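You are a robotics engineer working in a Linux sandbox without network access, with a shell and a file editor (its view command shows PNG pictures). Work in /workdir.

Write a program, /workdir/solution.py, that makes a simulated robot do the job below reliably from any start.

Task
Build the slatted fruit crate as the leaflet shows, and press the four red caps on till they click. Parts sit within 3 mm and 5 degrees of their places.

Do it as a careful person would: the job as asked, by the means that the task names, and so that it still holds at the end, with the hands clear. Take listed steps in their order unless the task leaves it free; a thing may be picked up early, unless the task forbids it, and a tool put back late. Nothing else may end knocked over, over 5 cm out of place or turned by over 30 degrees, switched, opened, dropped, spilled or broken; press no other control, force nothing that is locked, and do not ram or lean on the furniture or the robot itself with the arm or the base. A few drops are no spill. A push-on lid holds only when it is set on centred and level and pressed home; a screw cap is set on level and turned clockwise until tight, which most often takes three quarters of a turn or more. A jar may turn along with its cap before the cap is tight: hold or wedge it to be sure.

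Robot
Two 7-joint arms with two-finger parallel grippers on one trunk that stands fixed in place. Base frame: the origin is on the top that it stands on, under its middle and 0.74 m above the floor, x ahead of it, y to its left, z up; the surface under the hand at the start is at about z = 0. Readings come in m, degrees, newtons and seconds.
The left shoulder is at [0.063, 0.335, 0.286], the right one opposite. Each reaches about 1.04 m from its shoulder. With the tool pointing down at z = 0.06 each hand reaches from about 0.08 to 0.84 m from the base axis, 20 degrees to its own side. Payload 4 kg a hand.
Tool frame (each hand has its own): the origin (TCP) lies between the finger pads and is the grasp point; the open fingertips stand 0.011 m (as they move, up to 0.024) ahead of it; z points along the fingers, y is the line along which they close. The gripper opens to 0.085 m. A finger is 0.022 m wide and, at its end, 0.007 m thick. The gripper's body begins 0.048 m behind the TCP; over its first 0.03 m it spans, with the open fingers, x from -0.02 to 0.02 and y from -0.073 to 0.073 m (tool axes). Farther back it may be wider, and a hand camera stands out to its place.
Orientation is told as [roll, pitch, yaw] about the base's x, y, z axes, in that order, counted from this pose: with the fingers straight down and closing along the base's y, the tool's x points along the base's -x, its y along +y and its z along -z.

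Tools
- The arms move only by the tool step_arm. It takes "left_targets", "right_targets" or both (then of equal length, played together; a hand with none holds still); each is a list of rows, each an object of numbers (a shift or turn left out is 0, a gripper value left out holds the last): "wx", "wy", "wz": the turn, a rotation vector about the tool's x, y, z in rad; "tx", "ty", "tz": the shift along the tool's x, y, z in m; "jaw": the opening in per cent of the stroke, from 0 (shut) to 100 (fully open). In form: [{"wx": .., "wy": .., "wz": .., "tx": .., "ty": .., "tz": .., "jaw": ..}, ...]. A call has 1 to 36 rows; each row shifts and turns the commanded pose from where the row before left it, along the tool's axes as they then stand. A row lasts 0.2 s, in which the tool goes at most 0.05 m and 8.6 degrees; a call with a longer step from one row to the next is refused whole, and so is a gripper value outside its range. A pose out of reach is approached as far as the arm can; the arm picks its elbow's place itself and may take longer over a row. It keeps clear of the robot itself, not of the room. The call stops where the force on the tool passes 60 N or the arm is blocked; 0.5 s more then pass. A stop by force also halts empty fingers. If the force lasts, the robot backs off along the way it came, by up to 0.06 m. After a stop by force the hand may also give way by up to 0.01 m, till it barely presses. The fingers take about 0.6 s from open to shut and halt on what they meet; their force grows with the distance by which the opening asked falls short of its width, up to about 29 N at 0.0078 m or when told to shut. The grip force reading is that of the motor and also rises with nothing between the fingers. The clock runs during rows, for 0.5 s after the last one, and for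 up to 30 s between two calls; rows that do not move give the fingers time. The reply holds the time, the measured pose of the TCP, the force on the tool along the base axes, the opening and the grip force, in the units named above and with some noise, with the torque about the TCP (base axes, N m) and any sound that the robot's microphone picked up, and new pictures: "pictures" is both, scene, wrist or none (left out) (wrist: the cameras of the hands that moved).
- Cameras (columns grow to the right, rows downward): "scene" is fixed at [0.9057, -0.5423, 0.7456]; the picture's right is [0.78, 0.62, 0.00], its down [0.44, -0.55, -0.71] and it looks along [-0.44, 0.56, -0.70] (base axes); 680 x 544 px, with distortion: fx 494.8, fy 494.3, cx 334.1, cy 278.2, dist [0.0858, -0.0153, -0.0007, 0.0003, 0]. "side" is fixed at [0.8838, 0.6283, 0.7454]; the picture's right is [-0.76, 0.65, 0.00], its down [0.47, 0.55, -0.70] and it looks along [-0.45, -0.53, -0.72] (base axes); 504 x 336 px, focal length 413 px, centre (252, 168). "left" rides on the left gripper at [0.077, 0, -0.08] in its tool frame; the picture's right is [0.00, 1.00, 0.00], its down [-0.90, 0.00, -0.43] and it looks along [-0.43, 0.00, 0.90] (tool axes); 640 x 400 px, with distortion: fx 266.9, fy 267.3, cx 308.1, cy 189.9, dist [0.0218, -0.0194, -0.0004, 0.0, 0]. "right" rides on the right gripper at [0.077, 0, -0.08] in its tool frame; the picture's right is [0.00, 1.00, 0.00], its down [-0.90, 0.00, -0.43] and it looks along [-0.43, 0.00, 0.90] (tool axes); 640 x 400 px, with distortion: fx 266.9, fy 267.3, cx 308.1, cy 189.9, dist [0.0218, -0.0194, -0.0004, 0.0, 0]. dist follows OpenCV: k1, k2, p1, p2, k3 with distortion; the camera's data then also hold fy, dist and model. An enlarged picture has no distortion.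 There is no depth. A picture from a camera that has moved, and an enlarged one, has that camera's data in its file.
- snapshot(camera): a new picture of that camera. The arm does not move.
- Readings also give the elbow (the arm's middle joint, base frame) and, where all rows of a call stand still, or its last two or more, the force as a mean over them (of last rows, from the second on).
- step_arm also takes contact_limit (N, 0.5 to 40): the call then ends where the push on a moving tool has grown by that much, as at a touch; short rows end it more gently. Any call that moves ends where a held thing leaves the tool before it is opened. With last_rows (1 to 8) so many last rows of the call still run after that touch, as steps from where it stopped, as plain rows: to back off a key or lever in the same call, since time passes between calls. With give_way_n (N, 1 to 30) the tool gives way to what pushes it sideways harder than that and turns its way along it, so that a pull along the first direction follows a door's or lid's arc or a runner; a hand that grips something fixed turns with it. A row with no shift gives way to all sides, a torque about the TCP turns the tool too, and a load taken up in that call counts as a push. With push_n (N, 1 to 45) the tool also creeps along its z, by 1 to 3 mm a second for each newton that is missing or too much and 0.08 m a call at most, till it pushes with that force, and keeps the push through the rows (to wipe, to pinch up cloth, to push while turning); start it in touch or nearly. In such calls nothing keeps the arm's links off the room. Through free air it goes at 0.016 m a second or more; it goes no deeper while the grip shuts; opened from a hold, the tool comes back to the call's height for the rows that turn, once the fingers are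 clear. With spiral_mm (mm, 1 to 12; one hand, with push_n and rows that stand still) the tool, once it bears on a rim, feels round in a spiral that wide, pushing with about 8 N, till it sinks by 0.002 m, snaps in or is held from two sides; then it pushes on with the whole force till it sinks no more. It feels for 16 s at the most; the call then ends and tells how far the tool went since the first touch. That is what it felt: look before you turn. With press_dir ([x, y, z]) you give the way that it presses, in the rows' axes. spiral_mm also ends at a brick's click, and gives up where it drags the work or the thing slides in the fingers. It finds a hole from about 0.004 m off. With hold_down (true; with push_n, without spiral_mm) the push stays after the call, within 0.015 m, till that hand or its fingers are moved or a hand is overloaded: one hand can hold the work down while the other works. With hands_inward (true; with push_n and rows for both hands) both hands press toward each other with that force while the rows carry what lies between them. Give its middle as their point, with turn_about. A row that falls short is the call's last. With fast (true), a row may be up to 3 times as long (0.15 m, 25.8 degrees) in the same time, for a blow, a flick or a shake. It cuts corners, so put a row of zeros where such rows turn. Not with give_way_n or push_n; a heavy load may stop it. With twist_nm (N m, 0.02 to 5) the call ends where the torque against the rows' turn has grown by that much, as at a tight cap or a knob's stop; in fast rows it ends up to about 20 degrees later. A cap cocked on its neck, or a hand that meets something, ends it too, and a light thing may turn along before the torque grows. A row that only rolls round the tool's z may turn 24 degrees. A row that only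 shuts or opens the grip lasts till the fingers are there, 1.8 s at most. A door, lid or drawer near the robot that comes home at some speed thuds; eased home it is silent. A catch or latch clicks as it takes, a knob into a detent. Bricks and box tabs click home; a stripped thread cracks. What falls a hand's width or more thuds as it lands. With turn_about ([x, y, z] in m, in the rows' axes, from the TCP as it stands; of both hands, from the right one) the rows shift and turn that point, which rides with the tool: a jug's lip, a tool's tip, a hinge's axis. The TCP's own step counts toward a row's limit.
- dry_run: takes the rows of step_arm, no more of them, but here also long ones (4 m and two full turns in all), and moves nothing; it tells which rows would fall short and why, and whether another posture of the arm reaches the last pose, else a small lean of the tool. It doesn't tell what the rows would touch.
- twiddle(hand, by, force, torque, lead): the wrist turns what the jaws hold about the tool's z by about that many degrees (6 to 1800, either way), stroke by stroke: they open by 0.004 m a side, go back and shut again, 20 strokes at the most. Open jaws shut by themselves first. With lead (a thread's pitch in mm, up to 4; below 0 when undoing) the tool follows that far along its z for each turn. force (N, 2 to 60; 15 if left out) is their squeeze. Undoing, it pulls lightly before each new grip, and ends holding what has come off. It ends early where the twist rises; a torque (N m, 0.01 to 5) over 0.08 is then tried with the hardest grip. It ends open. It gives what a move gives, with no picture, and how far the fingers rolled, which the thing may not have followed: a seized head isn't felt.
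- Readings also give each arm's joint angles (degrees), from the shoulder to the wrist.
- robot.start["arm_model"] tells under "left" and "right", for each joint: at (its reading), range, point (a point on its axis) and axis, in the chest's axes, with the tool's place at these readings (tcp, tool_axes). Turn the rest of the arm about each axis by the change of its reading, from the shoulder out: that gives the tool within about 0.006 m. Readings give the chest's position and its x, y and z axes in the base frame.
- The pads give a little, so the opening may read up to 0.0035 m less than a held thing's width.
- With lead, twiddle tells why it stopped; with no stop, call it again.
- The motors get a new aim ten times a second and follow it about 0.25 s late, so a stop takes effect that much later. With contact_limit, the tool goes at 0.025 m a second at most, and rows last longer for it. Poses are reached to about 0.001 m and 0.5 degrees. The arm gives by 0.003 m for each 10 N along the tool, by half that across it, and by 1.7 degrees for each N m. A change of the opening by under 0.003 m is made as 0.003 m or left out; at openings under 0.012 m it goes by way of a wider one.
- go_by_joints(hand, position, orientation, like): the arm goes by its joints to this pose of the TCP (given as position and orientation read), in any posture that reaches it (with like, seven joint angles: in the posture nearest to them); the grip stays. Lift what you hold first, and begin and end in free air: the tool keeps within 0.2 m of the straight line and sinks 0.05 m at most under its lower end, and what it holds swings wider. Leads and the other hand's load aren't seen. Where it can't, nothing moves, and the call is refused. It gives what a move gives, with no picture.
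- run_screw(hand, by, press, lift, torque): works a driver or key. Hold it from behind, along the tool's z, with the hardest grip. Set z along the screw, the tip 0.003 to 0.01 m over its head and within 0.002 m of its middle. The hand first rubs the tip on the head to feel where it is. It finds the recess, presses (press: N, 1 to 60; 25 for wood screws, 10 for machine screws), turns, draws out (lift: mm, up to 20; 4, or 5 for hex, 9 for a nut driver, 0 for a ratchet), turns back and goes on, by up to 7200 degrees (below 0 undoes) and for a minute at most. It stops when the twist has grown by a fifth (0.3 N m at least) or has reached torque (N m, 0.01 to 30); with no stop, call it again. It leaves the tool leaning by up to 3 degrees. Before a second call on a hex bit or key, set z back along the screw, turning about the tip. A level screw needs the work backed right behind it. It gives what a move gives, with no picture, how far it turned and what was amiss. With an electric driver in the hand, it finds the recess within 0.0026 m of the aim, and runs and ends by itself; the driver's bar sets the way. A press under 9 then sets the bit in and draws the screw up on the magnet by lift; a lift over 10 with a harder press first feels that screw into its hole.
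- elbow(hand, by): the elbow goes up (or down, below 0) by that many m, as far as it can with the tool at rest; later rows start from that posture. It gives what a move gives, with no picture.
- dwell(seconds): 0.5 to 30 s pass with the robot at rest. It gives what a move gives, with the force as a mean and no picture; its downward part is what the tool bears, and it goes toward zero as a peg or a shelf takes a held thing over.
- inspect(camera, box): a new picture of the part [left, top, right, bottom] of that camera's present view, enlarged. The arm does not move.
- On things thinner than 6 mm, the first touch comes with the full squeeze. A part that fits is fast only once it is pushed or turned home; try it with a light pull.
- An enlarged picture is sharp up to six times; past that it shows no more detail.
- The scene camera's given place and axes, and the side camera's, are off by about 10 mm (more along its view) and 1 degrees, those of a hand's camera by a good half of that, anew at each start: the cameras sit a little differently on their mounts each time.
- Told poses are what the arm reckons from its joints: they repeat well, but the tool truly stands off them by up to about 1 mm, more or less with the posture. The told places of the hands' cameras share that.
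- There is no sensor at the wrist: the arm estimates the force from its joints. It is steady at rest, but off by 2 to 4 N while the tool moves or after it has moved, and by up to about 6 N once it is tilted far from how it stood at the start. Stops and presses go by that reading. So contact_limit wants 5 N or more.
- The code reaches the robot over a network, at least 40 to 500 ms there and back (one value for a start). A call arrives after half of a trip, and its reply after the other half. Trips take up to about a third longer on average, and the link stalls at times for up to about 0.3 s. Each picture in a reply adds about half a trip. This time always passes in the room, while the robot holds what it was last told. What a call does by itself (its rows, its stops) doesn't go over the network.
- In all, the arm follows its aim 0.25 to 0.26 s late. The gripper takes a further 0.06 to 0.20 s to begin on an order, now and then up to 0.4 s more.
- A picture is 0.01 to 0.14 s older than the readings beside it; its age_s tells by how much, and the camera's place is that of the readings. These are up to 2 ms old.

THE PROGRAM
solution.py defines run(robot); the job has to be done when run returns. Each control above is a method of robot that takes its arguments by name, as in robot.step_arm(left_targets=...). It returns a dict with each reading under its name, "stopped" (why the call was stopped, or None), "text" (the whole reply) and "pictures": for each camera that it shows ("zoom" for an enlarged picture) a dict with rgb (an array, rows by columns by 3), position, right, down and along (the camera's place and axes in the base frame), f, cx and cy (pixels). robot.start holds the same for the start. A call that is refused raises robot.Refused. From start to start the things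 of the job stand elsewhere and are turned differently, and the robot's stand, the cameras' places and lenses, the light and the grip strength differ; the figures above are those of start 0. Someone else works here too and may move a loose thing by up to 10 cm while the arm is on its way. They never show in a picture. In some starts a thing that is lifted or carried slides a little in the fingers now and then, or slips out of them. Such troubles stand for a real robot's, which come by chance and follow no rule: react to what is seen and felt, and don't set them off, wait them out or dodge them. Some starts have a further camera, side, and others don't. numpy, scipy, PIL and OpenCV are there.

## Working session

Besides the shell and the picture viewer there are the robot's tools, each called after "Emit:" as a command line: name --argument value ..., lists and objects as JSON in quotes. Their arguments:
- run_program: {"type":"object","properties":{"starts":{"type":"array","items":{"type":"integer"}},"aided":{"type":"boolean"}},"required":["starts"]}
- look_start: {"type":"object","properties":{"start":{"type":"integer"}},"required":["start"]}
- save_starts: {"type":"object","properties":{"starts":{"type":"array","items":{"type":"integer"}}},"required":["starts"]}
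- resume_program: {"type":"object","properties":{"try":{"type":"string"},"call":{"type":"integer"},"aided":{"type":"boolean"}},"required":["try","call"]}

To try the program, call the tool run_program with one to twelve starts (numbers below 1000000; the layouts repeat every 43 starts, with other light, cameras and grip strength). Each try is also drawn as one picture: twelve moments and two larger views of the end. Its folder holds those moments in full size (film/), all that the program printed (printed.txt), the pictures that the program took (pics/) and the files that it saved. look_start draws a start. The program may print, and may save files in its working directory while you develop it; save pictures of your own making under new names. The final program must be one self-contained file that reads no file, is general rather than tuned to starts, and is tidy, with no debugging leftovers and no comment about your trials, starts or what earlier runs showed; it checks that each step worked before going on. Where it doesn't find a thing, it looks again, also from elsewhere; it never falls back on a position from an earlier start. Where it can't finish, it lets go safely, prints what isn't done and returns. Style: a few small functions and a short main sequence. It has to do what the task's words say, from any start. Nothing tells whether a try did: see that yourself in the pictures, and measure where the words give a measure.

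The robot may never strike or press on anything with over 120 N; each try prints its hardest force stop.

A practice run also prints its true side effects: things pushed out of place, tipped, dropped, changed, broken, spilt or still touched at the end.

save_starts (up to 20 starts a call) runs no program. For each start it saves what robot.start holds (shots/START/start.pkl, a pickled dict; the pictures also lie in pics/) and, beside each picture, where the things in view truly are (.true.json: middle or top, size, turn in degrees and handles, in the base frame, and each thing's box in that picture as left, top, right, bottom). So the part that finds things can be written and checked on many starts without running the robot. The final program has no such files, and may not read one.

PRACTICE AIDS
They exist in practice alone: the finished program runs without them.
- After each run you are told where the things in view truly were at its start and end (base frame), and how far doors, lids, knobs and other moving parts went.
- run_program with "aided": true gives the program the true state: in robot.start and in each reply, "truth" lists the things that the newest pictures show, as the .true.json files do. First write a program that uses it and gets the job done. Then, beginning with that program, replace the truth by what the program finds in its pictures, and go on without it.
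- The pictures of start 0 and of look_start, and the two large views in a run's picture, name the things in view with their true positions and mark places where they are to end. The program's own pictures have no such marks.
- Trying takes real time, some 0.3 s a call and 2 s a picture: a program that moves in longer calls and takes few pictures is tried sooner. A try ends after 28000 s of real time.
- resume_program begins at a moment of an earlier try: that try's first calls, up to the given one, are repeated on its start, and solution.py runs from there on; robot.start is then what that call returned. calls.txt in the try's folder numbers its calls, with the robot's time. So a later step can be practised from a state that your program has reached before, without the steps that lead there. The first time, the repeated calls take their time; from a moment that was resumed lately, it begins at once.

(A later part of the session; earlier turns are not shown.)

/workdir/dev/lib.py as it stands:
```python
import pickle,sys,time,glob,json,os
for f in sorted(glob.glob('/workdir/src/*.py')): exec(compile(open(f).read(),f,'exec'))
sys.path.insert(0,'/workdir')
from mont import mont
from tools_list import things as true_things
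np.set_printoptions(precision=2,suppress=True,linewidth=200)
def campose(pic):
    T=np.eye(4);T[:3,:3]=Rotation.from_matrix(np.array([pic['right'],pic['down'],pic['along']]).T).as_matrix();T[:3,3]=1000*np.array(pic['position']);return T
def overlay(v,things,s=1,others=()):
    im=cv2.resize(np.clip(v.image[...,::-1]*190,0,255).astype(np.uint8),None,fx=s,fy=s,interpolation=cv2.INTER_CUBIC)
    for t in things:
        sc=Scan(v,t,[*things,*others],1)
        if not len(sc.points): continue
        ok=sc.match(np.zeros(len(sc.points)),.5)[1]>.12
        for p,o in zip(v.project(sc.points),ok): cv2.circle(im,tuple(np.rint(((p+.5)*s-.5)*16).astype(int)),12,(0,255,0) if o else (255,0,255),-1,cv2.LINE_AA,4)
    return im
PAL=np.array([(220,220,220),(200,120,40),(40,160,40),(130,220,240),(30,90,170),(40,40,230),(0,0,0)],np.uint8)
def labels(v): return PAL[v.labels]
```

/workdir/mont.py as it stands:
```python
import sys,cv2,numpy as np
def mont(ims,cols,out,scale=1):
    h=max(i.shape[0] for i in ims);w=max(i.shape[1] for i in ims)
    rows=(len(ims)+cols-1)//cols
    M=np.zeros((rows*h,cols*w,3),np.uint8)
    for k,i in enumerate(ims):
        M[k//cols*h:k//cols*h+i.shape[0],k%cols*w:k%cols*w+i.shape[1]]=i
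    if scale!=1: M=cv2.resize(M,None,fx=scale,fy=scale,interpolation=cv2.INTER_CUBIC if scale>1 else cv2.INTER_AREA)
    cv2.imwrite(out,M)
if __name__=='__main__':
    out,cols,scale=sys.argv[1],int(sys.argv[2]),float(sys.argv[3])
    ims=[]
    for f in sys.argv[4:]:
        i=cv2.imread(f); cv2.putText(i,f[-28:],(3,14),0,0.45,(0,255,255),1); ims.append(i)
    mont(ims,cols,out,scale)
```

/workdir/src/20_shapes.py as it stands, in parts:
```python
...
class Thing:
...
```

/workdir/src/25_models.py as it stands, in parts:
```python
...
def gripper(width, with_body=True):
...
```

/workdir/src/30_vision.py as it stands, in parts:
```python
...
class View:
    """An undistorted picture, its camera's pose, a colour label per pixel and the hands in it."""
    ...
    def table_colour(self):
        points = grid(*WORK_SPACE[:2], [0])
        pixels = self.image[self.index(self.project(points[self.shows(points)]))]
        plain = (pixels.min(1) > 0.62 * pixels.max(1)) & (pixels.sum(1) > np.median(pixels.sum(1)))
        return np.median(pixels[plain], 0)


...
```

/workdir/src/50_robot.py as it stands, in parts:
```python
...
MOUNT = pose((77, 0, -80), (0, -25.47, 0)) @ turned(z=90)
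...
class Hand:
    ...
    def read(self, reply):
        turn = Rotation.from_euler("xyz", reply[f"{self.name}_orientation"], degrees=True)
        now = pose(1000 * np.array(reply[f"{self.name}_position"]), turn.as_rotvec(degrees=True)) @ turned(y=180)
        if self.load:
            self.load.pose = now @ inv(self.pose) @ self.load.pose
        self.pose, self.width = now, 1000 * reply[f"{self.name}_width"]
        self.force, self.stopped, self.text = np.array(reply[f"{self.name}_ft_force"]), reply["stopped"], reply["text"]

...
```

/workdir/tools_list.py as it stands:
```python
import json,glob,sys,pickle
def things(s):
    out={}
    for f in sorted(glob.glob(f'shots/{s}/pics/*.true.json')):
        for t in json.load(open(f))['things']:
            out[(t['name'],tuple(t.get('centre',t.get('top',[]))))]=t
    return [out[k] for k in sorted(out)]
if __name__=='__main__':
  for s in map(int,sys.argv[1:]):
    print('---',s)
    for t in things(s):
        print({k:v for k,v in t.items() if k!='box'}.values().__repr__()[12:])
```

Emit:
run_program --starts '[14]' --aided true

```text
start 14: the program ran to its end; ended at 125 s after 52 calls; force stops 0; side effects: none; picture: runs/010_start14/film.png
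truly, at the start (base frame, m): crate bottom frame middle [0.511, -0.158, 0.01], turned 89.0 degrees; floor slat middle [0.62, -0.508, 0.02], turned 90.0 degrees; corner post middle [0.638, 0.031, 0.06], turned 75.0 degrees; long side slat middle [0.507, -0.427, 0.028], turned 90.0 degrees; green end slat middle [0.501, 0.125, 0.028], turned 89.0 degrees; floor slat middle [0.62, -0.454, 0.02], turned 90.0 degrees; corner post middle [0.567, 0.286, 0.013], turned -27.0 degrees; long side slat middle [0.472, -0.427, 0.028], turned 90.0 degrees; green end slat middle [0.466, 0.125, 0.028], turned 89.0 degrees; floor slat middle [0.62, -0.4, 0.02], turned 90.0 degrees; corner post middle [0.673, 0.259, 0.052], turned 30.0 degrees; long side slat middle [0.437, -0.427, 0.028], turned 90.0 degrees; green end slat middle [0.431, 0.126, 0.028], turned 89.0 degrees; floor slat middle [0.619, -0.346, 0.02], turned 90.0 degrees; corner post middle [0.533, 0.109, 0.06], turned -5.0 degrees; long side slat middle [0.402, -0.427, 0.028], turned 90.0 degrees
truly, at the end (base frame, m): crate bottom frame middle [0.511, -0.158, 0.01], turned 89.0 degrees; floor slat middle [0.62, -0.508, 0.02], turned 90.0 degrees; corner post middle [0.638, 0.031, 0.06], turned 75.0 degrees; long side slat middle [0.507, -0.427, 0.028], turned 90.0 degrees; green end slat middle [0.501, 0.125, 0.028], turned 89.0 degrees; floor slat middle [0.62, -0.454, 0.02], turned 90.0 degrees; corner post middle [0.567, 0.286, 0.013], turned -27.0 degrees; long side slat middle [0.472, -0.427, 0.028], turned 90.0 degrees; green end slat middle [0.466, 0.125, 0.028], turned 89.0 degrees; floor slat middle [0.62, -0.4, 0.02], turned 90.0 degrees; corner post middle [0.673, 0.259, 0.052], turned 30.0 degrees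; long side slat middle [0.437, -0.427, 0.028], turned 90.0 degrees; green end slat middle [0.431, 0.126, 0.028], turned 89.0 degrees; floor slat middle [0.619, -0.346, 0.02], turned 90.0 degrees; corner post middle [0.533, 0.109, 0.06], turned -5.0 degrees; long side slat middle [0.402, -0.427, 0.028], turned 90.0 degrees
t: 122.1
left_position: [0.3702, 0.3462, 0.3016]
left_orientation: [-0.3, 0.1, -180.0]
left_ft_force: [0.6, -1.0, 0.1]
left_mean force: [0.34, -0.96, 0.05]
left_moment: [0.34, -0.01, -0.07]
left_width: 0.0851
left_gripper_force: 0.0
left_joint angles: [-20.2, 2.0, -17.8, 105.8, 0.9, 72.2, 2.1]
left_elbow: [0.07, 0.34, 0.7061]
right_position: [0.3695, -0.6924, 0.3003]
right_orientation: [0.0, -0.1, 179.5]
right_ft_force: [0.0, -1.0, 0.5]
right_mean force: [0.02, -0.97, 0.44]
right_moment: [0.13, -0.08, 0.06]
right_width: 0.0851
right_gripper_force: 0.0
right_joint angles: [-41.8, 23.6, 12.1, 78.0, -4.9, 79.0, 53.4]
right_elbow: [0.1829, -0.4471, 0.6711]
left joints allow a turn about the tool's z of: [170.0, -170.0]
chest position: [-0.0, 0.0, 0.2856]
chest axes: [[1.0, 0.0, 0.0], [0.0, 1.0, 0.0], [0.0, 0.0, 1.0]]
(397, 640, 3) 354.7
(545, 680, 3) 2964.8
```

```bash
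cd /workdir && cat >> dev/lib.py <<'E'
def load(s):
    run=sorted(f for f in glob.glob(f'/workdir/runs/*_start{s}/L.pkl'))[-1]
    L=pickle.load(open(run,'rb')); st=pickle.load(open(f'/workdir/shots/{s}/start.pkl','rb')); V=[]
    W={k:View(p,campose(p)).table_colour() for k,p in st['pictures'].items()}
    for l in L:
        i={'left':0,'right':1}.get(l['cam'])
        told=campose(st['pictures'][l['cam']]) if i is None else l['hands'][i][0]@MOUNT
        v=View(l['pic'],told,W[l['cam']],[Thing(gripper(round(w),k!=i),P) for k,(P,w) in enumerate(l['hands'])])
        v.told=told;v.tag=l['tag'];v.cam=l['cam'];v.truth=l['truth'];V.append(v)
    return V
E
cat > dev/t2.py <<'E'
exec(open('/workdir/dev/lib.py').read())
V=load(int(sys.argv[1]))
sel=[v for v in V if v.cam=='left' and v.tag in 'AC']
mont([overlay(v,[]) for v in sel]+[labels(v) for v in sel[3:]],3,'/workdir/v/a.png')
E
python3 dev/t2.py 14
```

```text
(no output)
```

View /workdir/v/a.png

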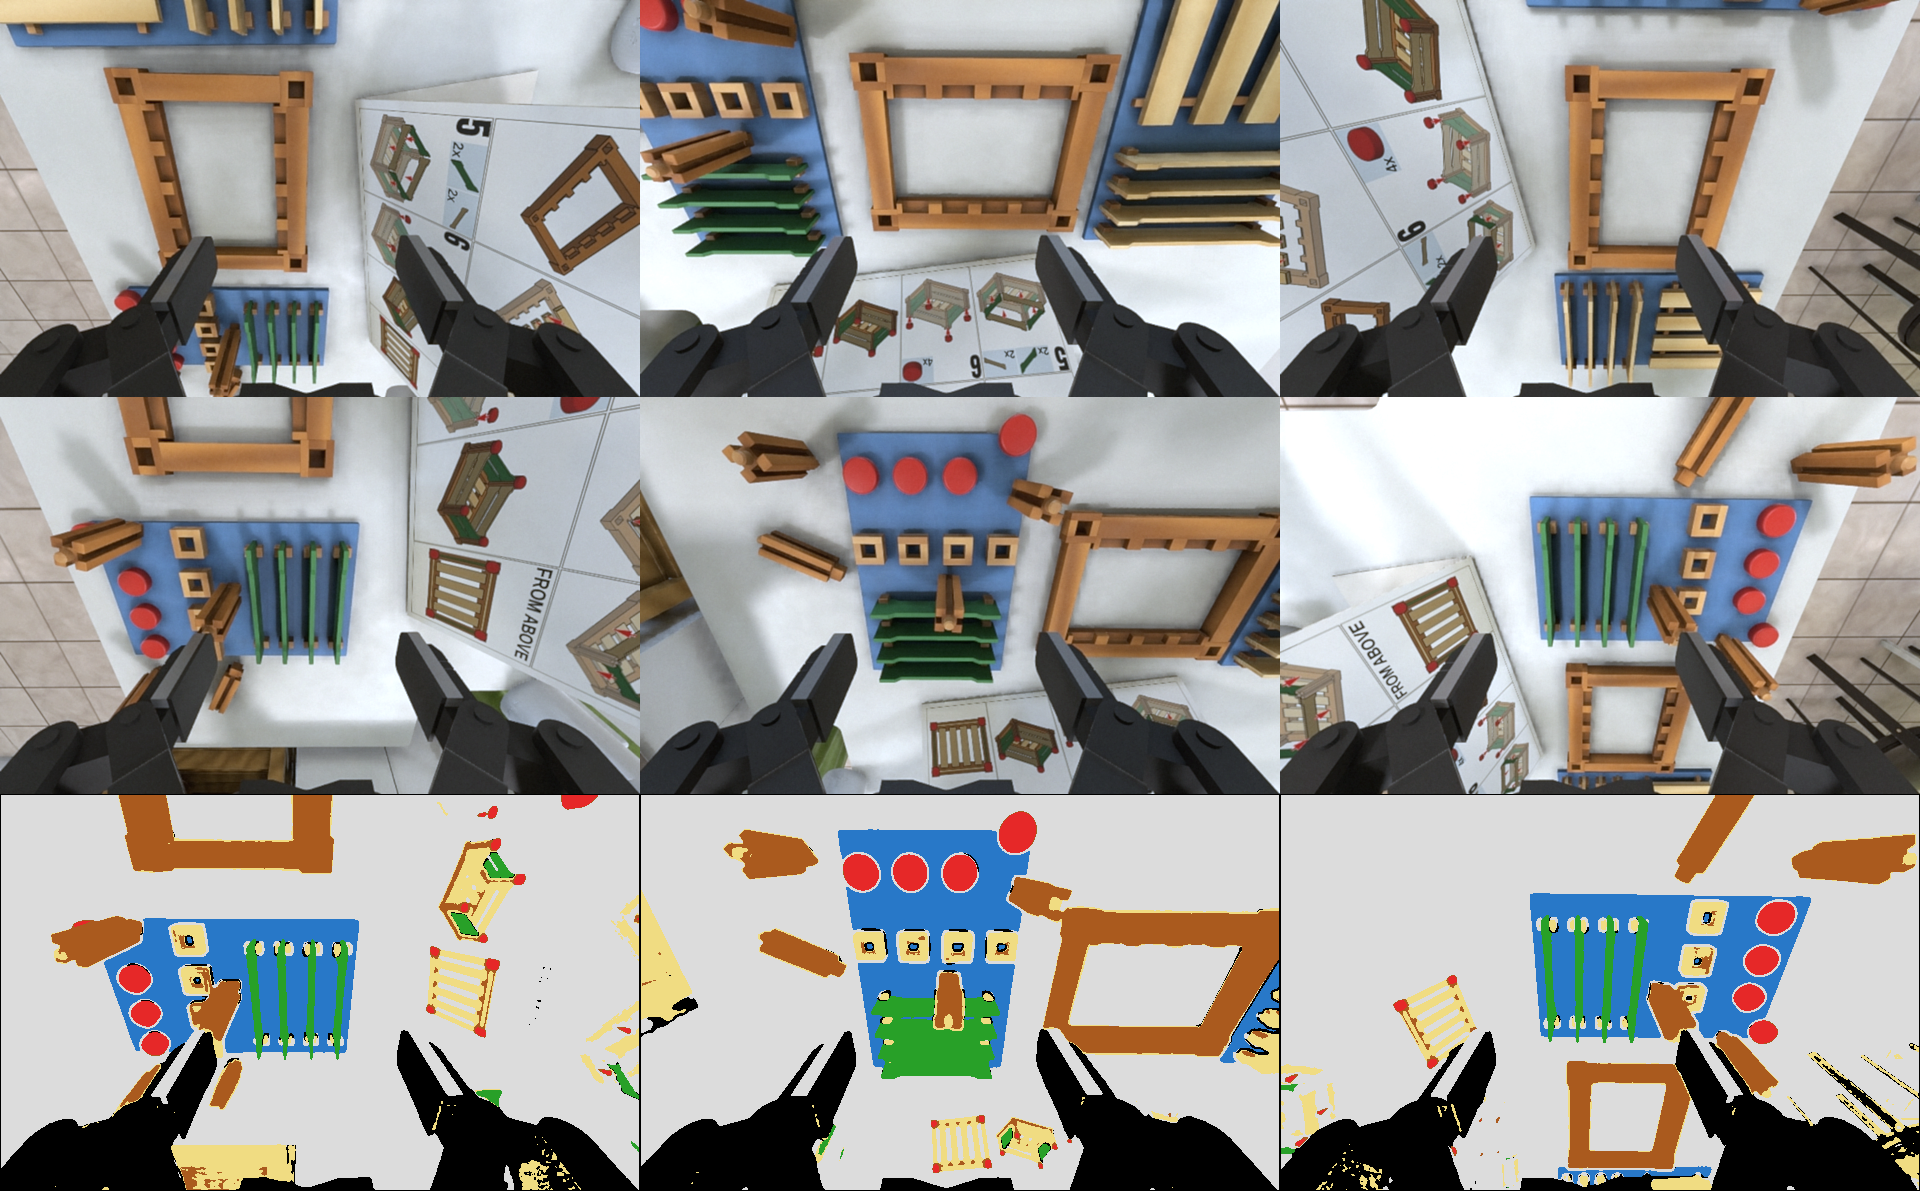

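Emit:
run_program --starts '[1,3,7,8,13,16,23,29]' --aided true

```text
start 1: the program ran to its end; ended at 107 s after 52 calls; force stops 0; side effects: none; picture: runs/011_start1/film.png
truly, at the start (base frame, m): crate bottom frame middle [0.443, 0.01, 0.01], turned 91.0 degrees; floor slat middle [0.562, -0.353, 0.02], turned 90.0 degrees; corner post middle [0.494, 0.127, 0.033], turned -155.0 degrees; long side slat middle [0.449, -0.272, 0.028], turned 90.0 degrees; green end slat middle [0.46, 0.28, 0.028], turned 90.0 degrees; floor slat middle [0.562, -0.299, 0.02], turned 90.0 degrees; corner post middle [0.499, 0.394, 0.052], turned 19.0 degrees; long side slat middle [0.414, -0.273, 0.028], turned 90.0 degrees; green end slat middle [0.425, 0.28, 0.028], turned 90.0 degrees; floor slat middle [0.562, -0.245, 0.02], turned 90.0 degrees; corner post middle [0.535, 0.306, 0.062], turned 90.0 degrees; long side slat middle [0.379, -0.273, 0.028], turned 90.0 degrees; green end slat middle [0.39, 0.28, 0.028], turned 90.0 degrees; floor slat middle [0.561, -0.191, 0.02], turned 90.0 degrees; corner post middle [0.563, 0.395, 0.052], turned 85.0 degrees; long side slat middle [0.344, -0.273, 0.028], turned 90.0 degrees
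truly, at the end (base frame, m): crate bottom frame middle [0.443, 0.01, 0.01], turned 91.0 degrees; floor slat middle [0.562, -0.353, 0.02], turned 90.0 degrees; corner post middle [0.494, 0.127, 0.033], turned -155.0 degrees; long side slat middle [0.449, -0.272, 0.028], turned 90.0 degrees; green end slat middle [0.46, 0.28, 0.028], turned 90.0 degrees; floor slat middle [0.562, -0.299, 0.02], turned 90.0 degrees; corner post middle [0.499, 0.394, 0.052], turned 19.0 degrees; long side slat middle [0.414, -0.273, 0.028], turned 90.0 degrees; green end slat middle [0.425, 0.28, 0.028], turned 90.0 degrees; floor slat middle [0.562, -0.245, 0.02], turned 90.0 degrees; corner post middle [0.535, 0.306, 0.062], turned 90.0 degrees; long side slat middle [0.379, -0.273, 0.028], turned 90.0 degrees; green end slat middle [0.39, 0.28, 0.028], turned 90.0 degrees; floor slat middle [0.561, -0.191, 0.02], turned 90.0 degrees; corner post middle [0.563, 0.395, 0.052], turned 85.0 degrees; long side slat middle [0.344, -0.273, 0.028], turned 90.0 degrees
t: 105.9
left_position: [0.371, 0.5535, 0.3012]
left_orientation: [-0.1, -0.3, 179.7]
left_ft_force: [-0.1, 3.0, -1.6]
left_mean force: [-0.21, 2.25, -1.34]
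left_moment: [-0.35, -0.12, 0.05]
left_width: 0.0851
left_gripper_force: 0.1
left_joint angles: [-26.8, 11.1, 10.9, 95.3, -1.9, 74.0, 38.2]
left_elbow: [0.1309, 0.372, 0.6981]
right_position: [0.37, -0.4858, 0.3006]
right_orientation: [0.1, 0.1, 180.0]
right_ft_force: [1.8, 0.5, 2.2]
right_mean force: [1.79, 0.53, 2.15]
right_moment: [-0.03, 0.38, -0.08]
right_width: 0.0851
right_gripper_force: 0.0
right_joint angles: [23.3, 8.2, 58.0, 102.5, -7.3, 73.1, 36.5]
right_elbow: [0.1231, -0.3121, 0.7018]
left joints allow a turn about the tool's z of: [140.0, -220.0]
chest position: [-0.0, -0.0001, 0.2859]
chest axes: [[1.0, 0.0, 0.0], [0.0, 1.0, 0.0], [0.0, 0.0, 1.0]]
(397, 640, 3) 354.7
(545, 680, 3) 3526.4

start 3: the program ran to its end; ended at 108 s after 52 calls; force stops 0; side effects: none; picture: runs/011_start3/film.png
truly, at the start (base frame, m): crate bottom frame middle [0.495, -0.084, 0.01], turned -85.0 degrees; floor slat middle [0.568, -0.447, 0.02], turned 88.0 degrees; corner post middle [0.6, 0.106, 0.06], turned -76.0 degrees; long side slat middle [0.458, -0.362, 0.028], turned 88.0 degrees; green end slat middle [0.459, 0.18, 0.028], turned 90.0 degrees; floor slat middle [0.57, -0.393, 0.02], turned 88.0 degrees; corner post middle [0.623, 0.318, 0.052], turned -179.0 degrees; long side slat middle [0.423, -0.361, 0.028], turned 88.0 degrees; green end slat middle [0.425, 0.18, 0.028], turned 90.0 degrees; floor slat middle [0.572, -0.339, 0.02], turned 88.0 degrees; corner post middle [0.476, 0.216, 0.053], turned 123.0 degrees; long side slat middle [0.388, -0.36, 0.028], turned 88.0 degrees; green end slat middle [0.39, 0.18, 0.028], turned 90.0 degrees; floor slat middle [0.574, -0.286, 0.02], turned 88.0 degrees; corner post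 middle [0.579, 0.308, 0.052], turned -88.0 degrees; long side slat middle [0.353, -0.359, 0.028], turned 88.0 degrees
truly, at the end (base frame, m): crate bottom frame middle [0.495, -0.084, 0.01], turned -85.0 degrees; floor slat middle [0.568, -0.447, 0.02], turned 88.0 degrees; corner post middle [0.6, 0.106, 0.06], turned -76.0 degrees; long side slat middle [0.458, -0.362, 0.028], turned 88.0 degrees; green end slat middle [0.459, 0.18, 0.028], turned 90.0 degrees; floor slat middle [0.57, -0.393, 0.02], turned 88.0 degrees; corner post middle [0.623, 0.318, 0.052], turned -179.0 degrees; long side slat middle [0.423, -0.361, 0.028], turned 88.0 degrees; green end slat middle [0.425, 0.18, 0.028], turned 90.0 degrees; floor slat middle [0.572, -0.339, 0.02], turned 88.0 degrees; corner post middle [0.476, 0.216, 0.053], turned 123.0 degrees; long side slat middle [0.388, -0.36, 0.028], turned 88.0 degrees; green end slat middle [0.39, 0.18, 0.028], turned 90.0 degrees; floor slat middle [0.574, -0.286, 0.02], turned 88.0 degrees; corner post middle [0.579, 0.308, 0.052], turned -88.0 degrees; long side slat middle [0.353, -0.359, 0.028], turned 88.0 degrees
t: 107.0
left_position: [0.3703, 0.402, 0.2998]
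left_orientation: [-0.3, -0.1, 179.7]
left_ft_force: [1.5, -0.2, 1.1]
left_mean force: [1.28, 0.2, 1.1]
left_moment: [0.19, 0.2, 0.01]
left_width: 0.0852
left_gripper_force: 0.1
left_joint angles: [14.7, 2.2, 29.1, 106.0, -0.8, 72.1, 14.9]
left_elbow: [0.0802, 0.3309, 0.7059]
right_position: [0.3702, -0.6386, 0.3003]
right_orientation: [-0.1, -0.1, -179.9]
right_ft_force: [-0.8, 0.8, -0.6]
right_mean force: [-0.8, 0.89, -0.55]
right_moment: [-0.14, -0.05, -0.09]
right_width: 0.0852
right_gripper_force: 0.0
right_joint angles: [-21.0, 19.9, 34.2, 86.3, -11.3, 77.4, 56.2]
right_elbow: [0.1941, -0.3891, 0.68]
left joints allow a turn about the tool's z of: [160.0, -190.0]
chest position: [0.0001, -0.0, 0.2858]
chest axes: [[1.0, 0.0, 0.0], [0.0, 1.0, 0.0], [0.0, 0.0, 1.0]]
(397, 640, 3) 354.7
(545, 680, 3) 3712.2

start 7: the program ran to its end; ended at 118 s after 52 calls; force stops 0; side effects: none; picture: runs/011_start7/film.png
truly, at the start (base frame, m): crate bottom frame middle [0.446, -0.097, 0.01], turned 94.0 degrees; floor slat middle [0.573, -0.456, 0.02], turned 90.0 degrees; corner post middle [0.648, 0.26, 0.06], turned 83.0 degrees; long side slat middle [0.46, -0.375, 0.028], turned 90.0 degrees; green end slat middle [0.46, 0.18, 0.028], turned 90.0 degrees; floor slat middle [0.573, -0.402, 0.02], turned 90.0 degrees; corner post middle [0.535, 0.154, 0.062], turned 90.0 degrees; long side slat middle [0.425, -0.375, 0.028], turned 90.0 degrees; green end slat middle [0.425, 0.18, 0.028], turned 90.0 degrees; floor slat middle [0.573, -0.348, 0.02], turned 90.0 degrees; corner post middle [0.497, 0.162, 0.06], turned 0.0 degrees; long side slat middle [0.39, -0.375, 0.028], turned 90.0 degrees; green end slat middle [0.39, 0.18,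 0.028], turned 90.0 degrees; floor slat middle [0.573, -0.294, 0.02], turned 90.0 degrees; corner post middle [0.504, 0.259, 0.06], turned 176.0 degrees; long side slat middle [0.355, -0.375, 0.028], turned 90.0 degrees
truly, at the end (base frame, m): crate bottom frame middle [0.446, -0.097, 0.01], turned 94.0 degrees; floor slat middle [0.573, -0.456, 0.02], turned 90.0 degrees; corner post middle [0.648, 0.26, 0.06], turned 83.0 degrees; long side slat middle [0.46, -0.375, 0.028], turned 90.0 degrees; green end slat middle [0.46, 0.18, 0.028], turned 90.0 degrees; floor slat middle [0.573, -0.402, 0.02], turned 90.0 degrees; corner post middle [0.535, 0.154, 0.062], turned 90.0 degrees; long side slat middle [0.425, -0.375, 0.028], turned 90.0 degrees; green end slat middle [0.425, 0.18, 0.028], turned 90.0 degrees; floor slat middle [0.573, -0.348, 0.02], turned 90.0 degrees; corner post middle [0.497, 0.162, 0.06], turned 0.0 degrees; long side slat middle [0.39, -0.375, 0.028], turned 90.0 degrees; green end slat middle [0.39, 0.18, 0.028], turned 90.0 degrees; floor slat middle [0.573, -0.294, 0.02], turned 90.0 degrees; corner post middle [0.504, 0.259, 0.06], turned 176.0 degrees; long side slat middle [0.355, -0.375, 0.028], turned 90.0 degrees
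t: 116.1
left_position: [0.3698, 0.4505, 0.299]
left_orientation: [0.1, 0.2, 179.7]
left_ft_force: [1.2, -0.6, 1.6]
left_mean force: [0.99, -0.48, 1.33]
left_moment: [-0.04, 0.27, -0.19]
left_width: 0.0853
left_gripper_force: 0.1
left_joint angles: [-52.3, 6.3, -33.9, 102.6, 3.5, 72.1, 17.8]
left_elbow: [0.0812, 0.3679, 0.704]
right_position: [0.3702, -0.5899, 0.299]
right_orientation: [-0.1, 0.1, 179.9]
right_ft_force: [0.6, 1.3, 1.2]
right_mean force: [0.62, 1.26, 1.16]
right_moment: [-0.08, -0.13, 0.19]
right_width: 0.0853
right_gripper_force: 0.1
right_joint angles: [-9.6, 15.8, 40.4, 92.8, -10.7, 75.3, 51.6]
right_elbow: [0.176, -0.3559, 0.6899]
left joints allow a turn about the tool's z of: [230.0, -190.0]
chest position: [0.0002, -0.0001, 0.2857]
chest axes: [[1.0, 0.0, 0.0], [0.0, 1.0, 0.0], [0.0, 0.0, 1.0]]
(397, 640, 3) 354.7
(545, 680, 3) 3896.4

start 8: the program ran to its end; ended at 119 s after 52 calls; force stops 0; side effects: none; picture: runs/011_start8/film.png
truly, at the start (base frame, m): crate bottom frame middle [0.498, -0.046, 0.01], turned 88.0 degrees; floor slat middle [0.623, -0.406, 0.02], turned 90.0 degrees; corner post middle [0.543, 0.103, 0.013], turned 85.0 degrees; long side slat middle [0.51, -0.325, 0.028], turned 90.0 degrees; green end slat middle [0.509, 0.23, 0.028], turned 90.0 degrees; floor slat middle [0.623, -0.352, 0.02], turned 90.0 degrees; corner post middle [0.585, 0.204, 0.062], turned 90.0 degrees; long side slat middle [0.475, -0.325, 0.028], turned 90.0 degrees; green end slat middle [0.475, 0.23, 0.028], turned 90.0 degrees; floor slat middle [0.623, -0.298, 0.02], turned 90.0 degrees; corner post middle [0.523, 0.271, 0.05], turned 180.0 degrees; long side slat middle [0.44, -0.325, 0.028], turned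 90.0 degrees; green end slat middle [0.44, 0.23, 0.028], turned 90.0 degrees; floor slat middle [0.623, -0.244, 0.02], turned 90.0 degrees; corner post middle [0.585, 0.308, 0.062], turned 90.0 degrees; long side slat middle [0.405, -0.325, 0.028], turned 90.0 degrees
truly, at the end (base frame, m): crate bottom frame middle [0.498, -0.046, 0.01], turned 88.0 degrees; floor slat middle [0.623, -0.406, 0.02], turned 90.0 degrees; corner post middle [0.543, 0.103, 0.013], turned 85.0 degrees; long side slat middle [0.51, -0.325, 0.028], turned 90.0 degrees; green end slat middle [0.509, 0.23, 0.028], turned 90.0 degrees; floor slat middle [0.623, -0.352, 0.02], turned 90.0 degrees; corner post middle [0.585, 0.204, 0.062], turned 90.0 degrees; long side slat middle [0.475, -0.325, 0.028], turned 90.0 degrees; green end slat middle [0.475, 0.23, 0.028], turned 90.0 degrees; floor slat middle [0.623, -0.298, 0.02], turned 90.0 degrees; corner post middle [0.523, 0.271, 0.05], turned 180.0 degrees; long side slat middle [0.44, -0.325, 0.028], turned 90.0 degrees; green end slat middle [0.44, 0.23, 0.028], turned 90.0 degrees; floor slat middle [0.623, -0.244, 0.02], turned 90.0 degrees; corner post middle [0.585, 0.308, 0.062], turned 90.0 degrees; long side slat middle [0.405, -0.325, 0.028], turned 90.0 degrees
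t: 117.3
left_position: [0.3696, 0.4773, 0.2998]
left_orientation: [0.1, 0.0, -179.7]
left_ft_force: [1.0, -0.5, -1.6]
left_mean force: [0.9, -0.43, -1.6]
left_moment: [0.03, -0.02, -0.03]
left_width: 0.0853
left_gripper_force: 0.1
left_joint angles: [7.5, 6.0, 37.2, 102.7, -3.9, 72.7, 30.4]
left_elbow: [0.108, 0.3299, 0.7041]
right_position: [0.37, -0.562, 0.3005]
right_orientation: [-0.1, 0.1, -179.9]
right_ft_force: [0.2, 1.1, -1.2]
right_mean force: [0.11, 1.04, -1.15]
right_moment: [-0.16, 0.12, -0.03]
right_width: 0.0853
right_gripper_force: 0.1
right_joint angles: [3.9, 15.0, 52.8, 95.8, -12.4, 75.3, 51.2]
right_elbow: [0.1739, -0.3301, 0.6909]
left joints allow a turn about the tool's z of: [140.0, -270.0]
chest position: [0.0001, -0.0, 0.2857]
chest axes: [[1.0, 0.0, 0.0], [0.0, 1.0, 0.0], [0.0, 0.0, 1.0]]
(397, 640, 3) 354.7
(545, 680, 3) 3533.2

start 13: the program ran to its end; ended at 105 s after 52 calls; force stops 0; side effects: none; picture: runs/011_start13/film.png
truly, at the start (base frame, m): crate bottom frame middle [0.444, -0.076, 0.01], turned -175.0 degrees; floor slat middle [0.565, -0.406, 0.02], turned 93.0 degrees; corner post middle [0.66, 0.169, 0.025], turned -99.0 degrees; long side slat middle [0.449, -0.33, 0.028], turned 93.0 degrees; green end slat middle [0.46, 0.23, 0.028], turned 90.0 degrees; floor slat middle [0.563, -0.352, 0.02], turned 93.0 degrees; corner post middle [0.535, 0.204, 0.062], turned 90.0 degrees; long side slat middle [0.414, -0.332, 0.028], turned 93.0 degrees; green end slat middle [0.425, 0.23, 0.028], turned 90.0 degrees; floor slat middle [0.56, -0.298, 0.02], turned 93.0 degrees; corner post middle [0.47, 0.403, 0.013], turned 175.0 degrees; long side slat middle [0.379, -0.334, 0.028], turned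 93.0 degrees; green end slat middle [0.39, 0.23, 0.028], turned 90.0 degrees; floor slat middle [0.558, -0.244, 0.02], turned 93.0 degrees; corner post middle [0.623, 0.307, 0.021], turned 172.0 degrees; long side slat middle [0.344, -0.335, 0.028], turned 93.0 degrees
truly, at the end (base frame, m): crate bottom frame middle [0.444, -0.076, 0.01], turned -175.0 degrees; floor slat middle [0.565, -0.406, 0.02], turned 93.0 degrees; corner post middle [0.66, 0.169, 0.025], turned -99.0 degrees; long side slat middle [0.449, -0.33, 0.028], turned 93.0 degrees; green end slat middle [0.46, 0.23, 0.028], turned 90.0 degrees; floor slat middle [0.563, -0.352, 0.02], turned 93.0 degrees; corner post middle [0.535, 0.204, 0.062], turned 90.0 degrees; long side slat middle [0.414, -0.332, 0.028], turned 93.0 degrees; green end slat middle [0.425, 0.23, 0.028], turned 90.0 degrees; floor slat middle [0.56, -0.298, 0.02], turned 93.0 degrees; corner post middle [0.47, 0.403, 0.013], turned 175.0 degrees; long side slat middle [0.379, -0.334, 0.028], turned 93.0 degrees; green end slat middle [0.39, 0.23, 0.028], turned 90.0 degrees; floor slat middle [0.558, -0.244, 0.02], turned 93.0 degrees; corner post middle [0.623, 0.307, 0.021], turned 172.0 degrees; long side slat middle [0.344, -0.335, 0.028], turned 93.0 degrees
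t: 104.2
left_position: [0.37, 0.4478, 0.3]
left_orientation: [0.1, 0.0, -179.9]
left_ft_force: [1.3, -0.3, -0.4]
left_mean force: [1.1, -0.16, -0.27]
left_moment: [0.09, 0.18, 0.01]
left_width: 0.0853
left_gripper_force: 0.1
left_joint angles: [5.0, 4.1, 28.2, 104.1, -2.1, 72.4, 23.7]
left_elbow: [0.0941, 0.333, 0.7049]
right_position: [0.3701, -0.5921, 0.2996]
right_orientation: [-0.1, 0.1, 179.9]
right_ft_force: [-1.7, 1.0, 1.0]
right_mean force: [-1.65, 0.88, 0.98]
right_moment: [0.01, -0.15, -0.02]
right_width: 0.0853
right_gripper_force: 0.1
right_joint angles: [-8.2, 16.4, 42.9, 92.5, -11.6, 75.7, 52.7]
right_elbow: [0.18, -0.355, 0.6881]
left joints allow a turn about the tool's z of: [150.0, -200.0]
chest position: [-0.0, -0.0, 0.2859]
chest axes: [[1.0, 0.0, 0.0], [0.0, 1.0, 0.0], [0.0, 0.0, 1.0]]
(397, 640, 3) 354.7
(545, 680, 3) 3366.8

start 16: the program ran to its end; ended at 111 s after 52 calls; force stops 0; side effects: none; picture: runs/011_start16/film.png
truly, at the start (base frame, m): crate bottom frame middle [0.562, -0.058, 0.01], turned -13.0 degrees; floor slat middle [0.623, -0.406, 0.02], turned 90.0 degrees; corner post middle [0.555, 0.115, 0.052], turned 107.0 degrees; long side slat middle [0.51, -0.325, 0.028], turned 90.0 degrees; green end slat middle [0.509, 0.23, 0.028], turned 90.0 degrees; floor slat middle [0.623, -0.352, 0.02], turned 90.0 degrees; corner post middle [0.585, 0.204, 0.062], turned 90.0 degrees; long side slat middle [0.475, -0.325, 0.028], turned 90.0 degrees; green end slat middle [0.475, 0.23, 0.028], turned 90.0 degrees; floor slat middle [0.623, -0.298, 0.02], turned 90.0 degrees; corner post middle [0.546, 0.217, 0.021], turned -97.0 degrees; long side slat middle [0.44, -0.325, 0.028], turned 90.0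 degrees; green end slat middle [0.44, 0.23, 0.028], turned 90.0 degrees; floor slat middle [0.623, -0.244, 0.02], turned 90.0 degrees; corner post middle [0.58, 0.344, 0.052], turned -109.0 degrees; long side slat middle [0.405, -0.325, 0.028], turned 90.0 degrees
truly, at the end (base frame, m): crate bottom frame middle [0.562, -0.058, 0.01], turned -13.0 degrees; floor slat middle [0.623, -0.406, 0.02], turned 90.0 degrees; corner post middle [0.555, 0.115, 0.052], turned 107.0 degrees; long side slat middle [0.51, -0.325, 0.028], turned 90.0 degrees; green end slat middle [0.509, 0.23, 0.028], turned 90.0 degrees; floor slat middle [0.623, -0.352, 0.02], turned 90.0 degrees; corner post middle [0.585, 0.204, 0.062], turned 90.0 degrees; long side slat middle [0.475, -0.325, 0.028], turned 90.0 degrees; green end slat middle [0.475, 0.23, 0.028], turned 90.0 degrees; floor slat middle [0.623, -0.298, 0.02], turned 90.0 degrees; corner post middle [0.546, 0.217, 0.021], turned -97.0 degrees; long side slat middle [0.44, -0.325, 0.028], turned 90.0 degrees; green end slat middle [0.44, 0.23, 0.028], turned 90.0 degrees; floor slat middle [0.623, -0.244, 0.02], turned 90.0 degrees; corner post middle [0.58, 0.344, 0.052], turned -109.0 degrees; long side slat middle [0.405, -0.325, 0.028], turned 90.0 degrees
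t: 109.9
left_position: [0.3702, 0.4352, 0.2996]
left_orientation: [0.1, -0.1, 179.9]
left_ft_force: [1.0, -1.9, -0.3]
left_mean force: [0.72, -1.79, -0.04]
left_moment: [0.16, 0.25, 0.05]
left_width: 0.0851
left_gripper_force: 0.1
left_joint angles: [53.9, 11.7, 86.8, 105.6, -12.2, 74.2, 36.3]
left_elbow: [0.123, 0.263, 0.6971]
right_position: [0.3697, -0.6055, 0.2999]
right_orientation: [-0.1, 0.1, -180.0]
right_ft_force: [0.0, 0.2, -2.8]
right_mean force: [-0.04, 0.22, -2.77]
right_moment: [0.06, 0.02, 0.17]
right_width: 0.0851
right_gripper_force: 0.1
right_joint angles: [-6.0, 18.8, 49.4, 91.1, -14.7, 76.9, 57.3]
right_elbow: [0.1988, -0.352, 0.6832]
left joints allow a turn about the tool's z of: [150.0, -270.0]
chest position: [-0.0001, 0.0, 0.2858]
chest axes: [[1.0, 0.0, 0.0], [0.0, 1.0, 0.0], [0.0, 0.0, 1.0]]
(397, 640, 3) 354.7
(545, 680, 3) 3532.0

start 23: the program ran to its end; ended at 130 s after 52 calls; force stops 0; side effects: none; picture: runs/011_start23/film.png
truly, at the start (base frame, m): crate bottom frame middle [0.523, 0.042, 0.01], turned -168.0 degrees; floor slat middle [0.623, -0.306, 0.02], turned 90.0 degrees; corner post middle [0.528, 0.196, 0.013], turned -25.0 degrees; long side slat middle [0.51, -0.225, 0.028], turned 90.0 degrees; green end slat middle [0.509, 0.33, 0.028], turned 90.0 degrees; floor slat middle [0.623, -0.252, 0.02], turned 90.0 degrees; corner post middle [0.534, 0.358, 0.044], turned -164.0 degrees; long side slat middle [0.475, -0.225, 0.028], turned 90.0 degrees; green end slat middle [0.475, 0.33, 0.028], turned 90.0 degrees; floor slat middle [0.623, -0.198, 0.02], turned 90.0 degrees; long side slat middle [0.44, -0.225, 0.028], turned 90.0 degrees; green end slat middle [0.44, 0.33, 0.028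], turned 90.0 degrees; floor slat middle [0.623, -0.144, 0.02], turned 90.0 degrees; long side slat middle [0.405, -0.225, 0.028], turned 90.0 degrees; post cap middle [0.712, 0.144, 0.007], turned 6.0 degrees; post cap middle [0.668, 0.3, 0.015], turned 93.0 degrees
truly, at the end (base frame, m): crate bottom frame middle [0.523, 0.042, 0.01], turned -168.0 degrees; floor slat middle [0.623, -0.306, 0.02], turned 90.0 degrees; corner post middle [0.528, 0.196, 0.013], turned -25.0 degrees; long side slat middle [0.51, -0.225, 0.028], turned 90.0 degrees; green end slat middle [0.51, 0.33, 0.028], turned 90.0 degrees; floor slat middle [0.623, -0.252, 0.02], turned 90.0 degrees; corner post middle [0.533, 0.354, 0.043], turned 180.0 degrees; long side slat middle [0.475, -0.225, 0.028], turned 90.0 degrees; green end slat middle [0.475, 0.33, 0.028], turned 90.0 degrees; floor slat middle [0.623, -0.198, 0.02], turned 90.0 degrees; long side slat middle [0.44, -0.225, 0.028], turned 90.0 degrees; green end slat middle [0.44, 0.33, 0.028], turned 90.0 degrees; floor slat middle [0.623, -0.144, 0.02], turned 90.0 degrees; long side slat middle [0.405, -0.225, 0.028], turned 90.0 degrees; post cap middle [0.712, 0.144, 0.007], turned 6.0 degrees; post cap middle [0.668, 0.3, 0.015], turned 93.0 degrees
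t: 127.3
left_position: [0.3697, 0.5703, 0.3005]
left_orientation: [-0.1, 0.2, 179.9]
left_ft_force: [1.6, -0.4, -0.3]
left_mean force: [1.64, -0.29, -0.47]
left_moment: [0.13, 0.13, 0.01]
left_width: 0.0851
left_gripper_force: 0.0
left_joint angles: [-39.7, 12.2, -2.2, 93.9, 0.5, 73.7, 37.5]
left_elbow: [0.125, 0.3912, 0.6971]
right_position: [0.3691, -0.4695, 0.3003]
right_orientation: [-0.1, 0.0, 180.0]
right_ft_force: [0.0, 0.0, -1.0]
right_mean force: [0.1, -0.03, -0.94]
right_moment: [0.16, 0.22, 0.0]
right_width: 0.0851
right_gripper_force: 0.1
right_joint angles: [28.1, 7.1, 59.9, 103.5, -6.6, 73.0, 33.5]
right_elbow: [0.1151, -0.3099, 0.703]
left joints allow a turn about the tool's z of: [200.0, -220.0]
chest position: [0.0001, 0.0, 0.2858]
chest axes: [[1.0, 0.0, 0.0], [0.0, 1.0, 0.0], [0.0, 0.0, 1.0]]
(397, 640, 3) 354.7
(545, 680, 3) 4014.6

start 29: the program ran to its end; ended at 113 s after 52 calls; force stops 0; side effects: none; picture: runs/011_start29/film.png
truly, at the start (base frame, m): crate bottom frame middle [0.476, 0.03, 0.01], turned 91.0 degrees; floor slat middle [0.623, -0.356, 0.02], turned 90.0 degrees; corner post middle [0.619, 0.112, 0.013], turned 172.0 degrees; long side slat middle [0.51, -0.275, 0.028], turned 90.0 degrees; green end slat middle [0.51, 0.28, 0.028], turned 90.0 degrees; floor slat middle [0.623, -0.302, 0.02], turned 90.0 degrees; corner post middle [0.547, 0.251, 0.06], turned 3.0 degrees; long side slat middle [0.475, -0.275, 0.028], turned 90.0 degrees; green end slat middle [0.475, 0.28, 0.028], turned 90.0 degrees; floor slat middle [0.623, -0.248, 0.02], turned 90.0 degrees; corner post middle [0.739, 0.25, 0.013], turned 159.0 degrees; long side slat middle [0.44, -0.275, 0.028], turned 90.0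 degrees; green end slat middle [0.44, 0.28, 0.028], turned 90.0 degrees; floor slat middle [0.623, -0.194, 0.02], turned 90.0 degrees; corner post middle [0.532, 0.45, 0.013], turned -65.0 degrees; long side slat middle [0.405, -0.275, 0.028], turned 90.0 degrees
truly, at the end (base frame, m): crate bottom frame middle [0.476, 0.03, 0.01], turned 91.0 degrees; floor slat middle [0.623, -0.356, 0.02], turned 90.0 degrees; corner post middle [0.619, 0.112, 0.013], turned 172.0 degrees; long side slat middle [0.51, -0.275, 0.028], turned 90.0 degrees; green end slat middle [0.51, 0.28, 0.028], turned 90.0 degrees; floor slat middle [0.623, -0.302, 0.02], turned 90.0 degrees; corner post middle [0.547, 0.251, 0.06], turned 3.0 degrees; long side slat middle [0.475, -0.275, 0.028], turned 90.0 degrees; green end slat middle [0.475, 0.28, 0.028], turned 90.0 degrees; floor slat middle [0.623, -0.248, 0.02], turned 90.0 degrees; corner post middle [0.739, 0.25, 0.013], turned 159.0 degrees; long side slat middle [0.44, -0.275, 0.028], turned 90.0 degrees; green end slat middle [0.44, 0.28, 0.028], turned 90.0 degrees; floor slat middle [0.623, -0.194, 0.02], turned 90.0 degrees; corner post middle [0.532, 0.45, 0.013], turned -65.0 degrees; long side slat middle [0.405, -0.275, 0.028], turned 90.0 degrees
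t: 112.0
left_position: [0.3697, 0.555, 0.3]
left_orientation: [-0.2, 0.1, -179.9]
left_ft_force: [2.0, -1.1, -0.2]
left_mean force: [1.89, -1.03, -0.01]
left_moment: [0.03, 0.07, 0.03]
left_width: 0.0851
left_gripper_force: 0.2
left_joint angles: [-62.6, 13.8, -33.5, 94.6, 8.0, 73.9, 27.6]
left_elbow: [0.0991, 0.4189, 0.6953]
right_position: [0.3695, -0.4842, 0.3009]
right_orientation: [0.1, -0.3, 180.0]
right_ft_force: [-0.4, 1.3, -0.3]
right_mean force: [-0.48, 1.35, -0.39]
right_moment: [-0.16, 0.05, 0.03]
right_width: 0.0851
right_gripper_force: 0.1
right_joint angles: [22.5, 8.2, 56.8, 102.3, -7.0, 73.5, 35.9]
right_elbow: [0.124, -0.312, 0.701]
left joints allow a turn about the tool's z of: [200.0, -210.0]
chest position: [0.0001, -0.0001, 0.2857]
chest axes: [[1.0, 0.0, 0.0], [0.0, 1.0, 0.0], [0.0, 0.0, 1.0]]
(397, 640, 3) 354.7
(545, 680, 3) 3067.6
```

```bash
ls /workdir/runs
```

```text
003_start1
004_start0
005_start0
006_start0
007_start0
008_start0
009_start14
010_start14
011_start1
011_start13
011_start16
011_start23
011_start29
011_start3
011_start7
011_start8
```

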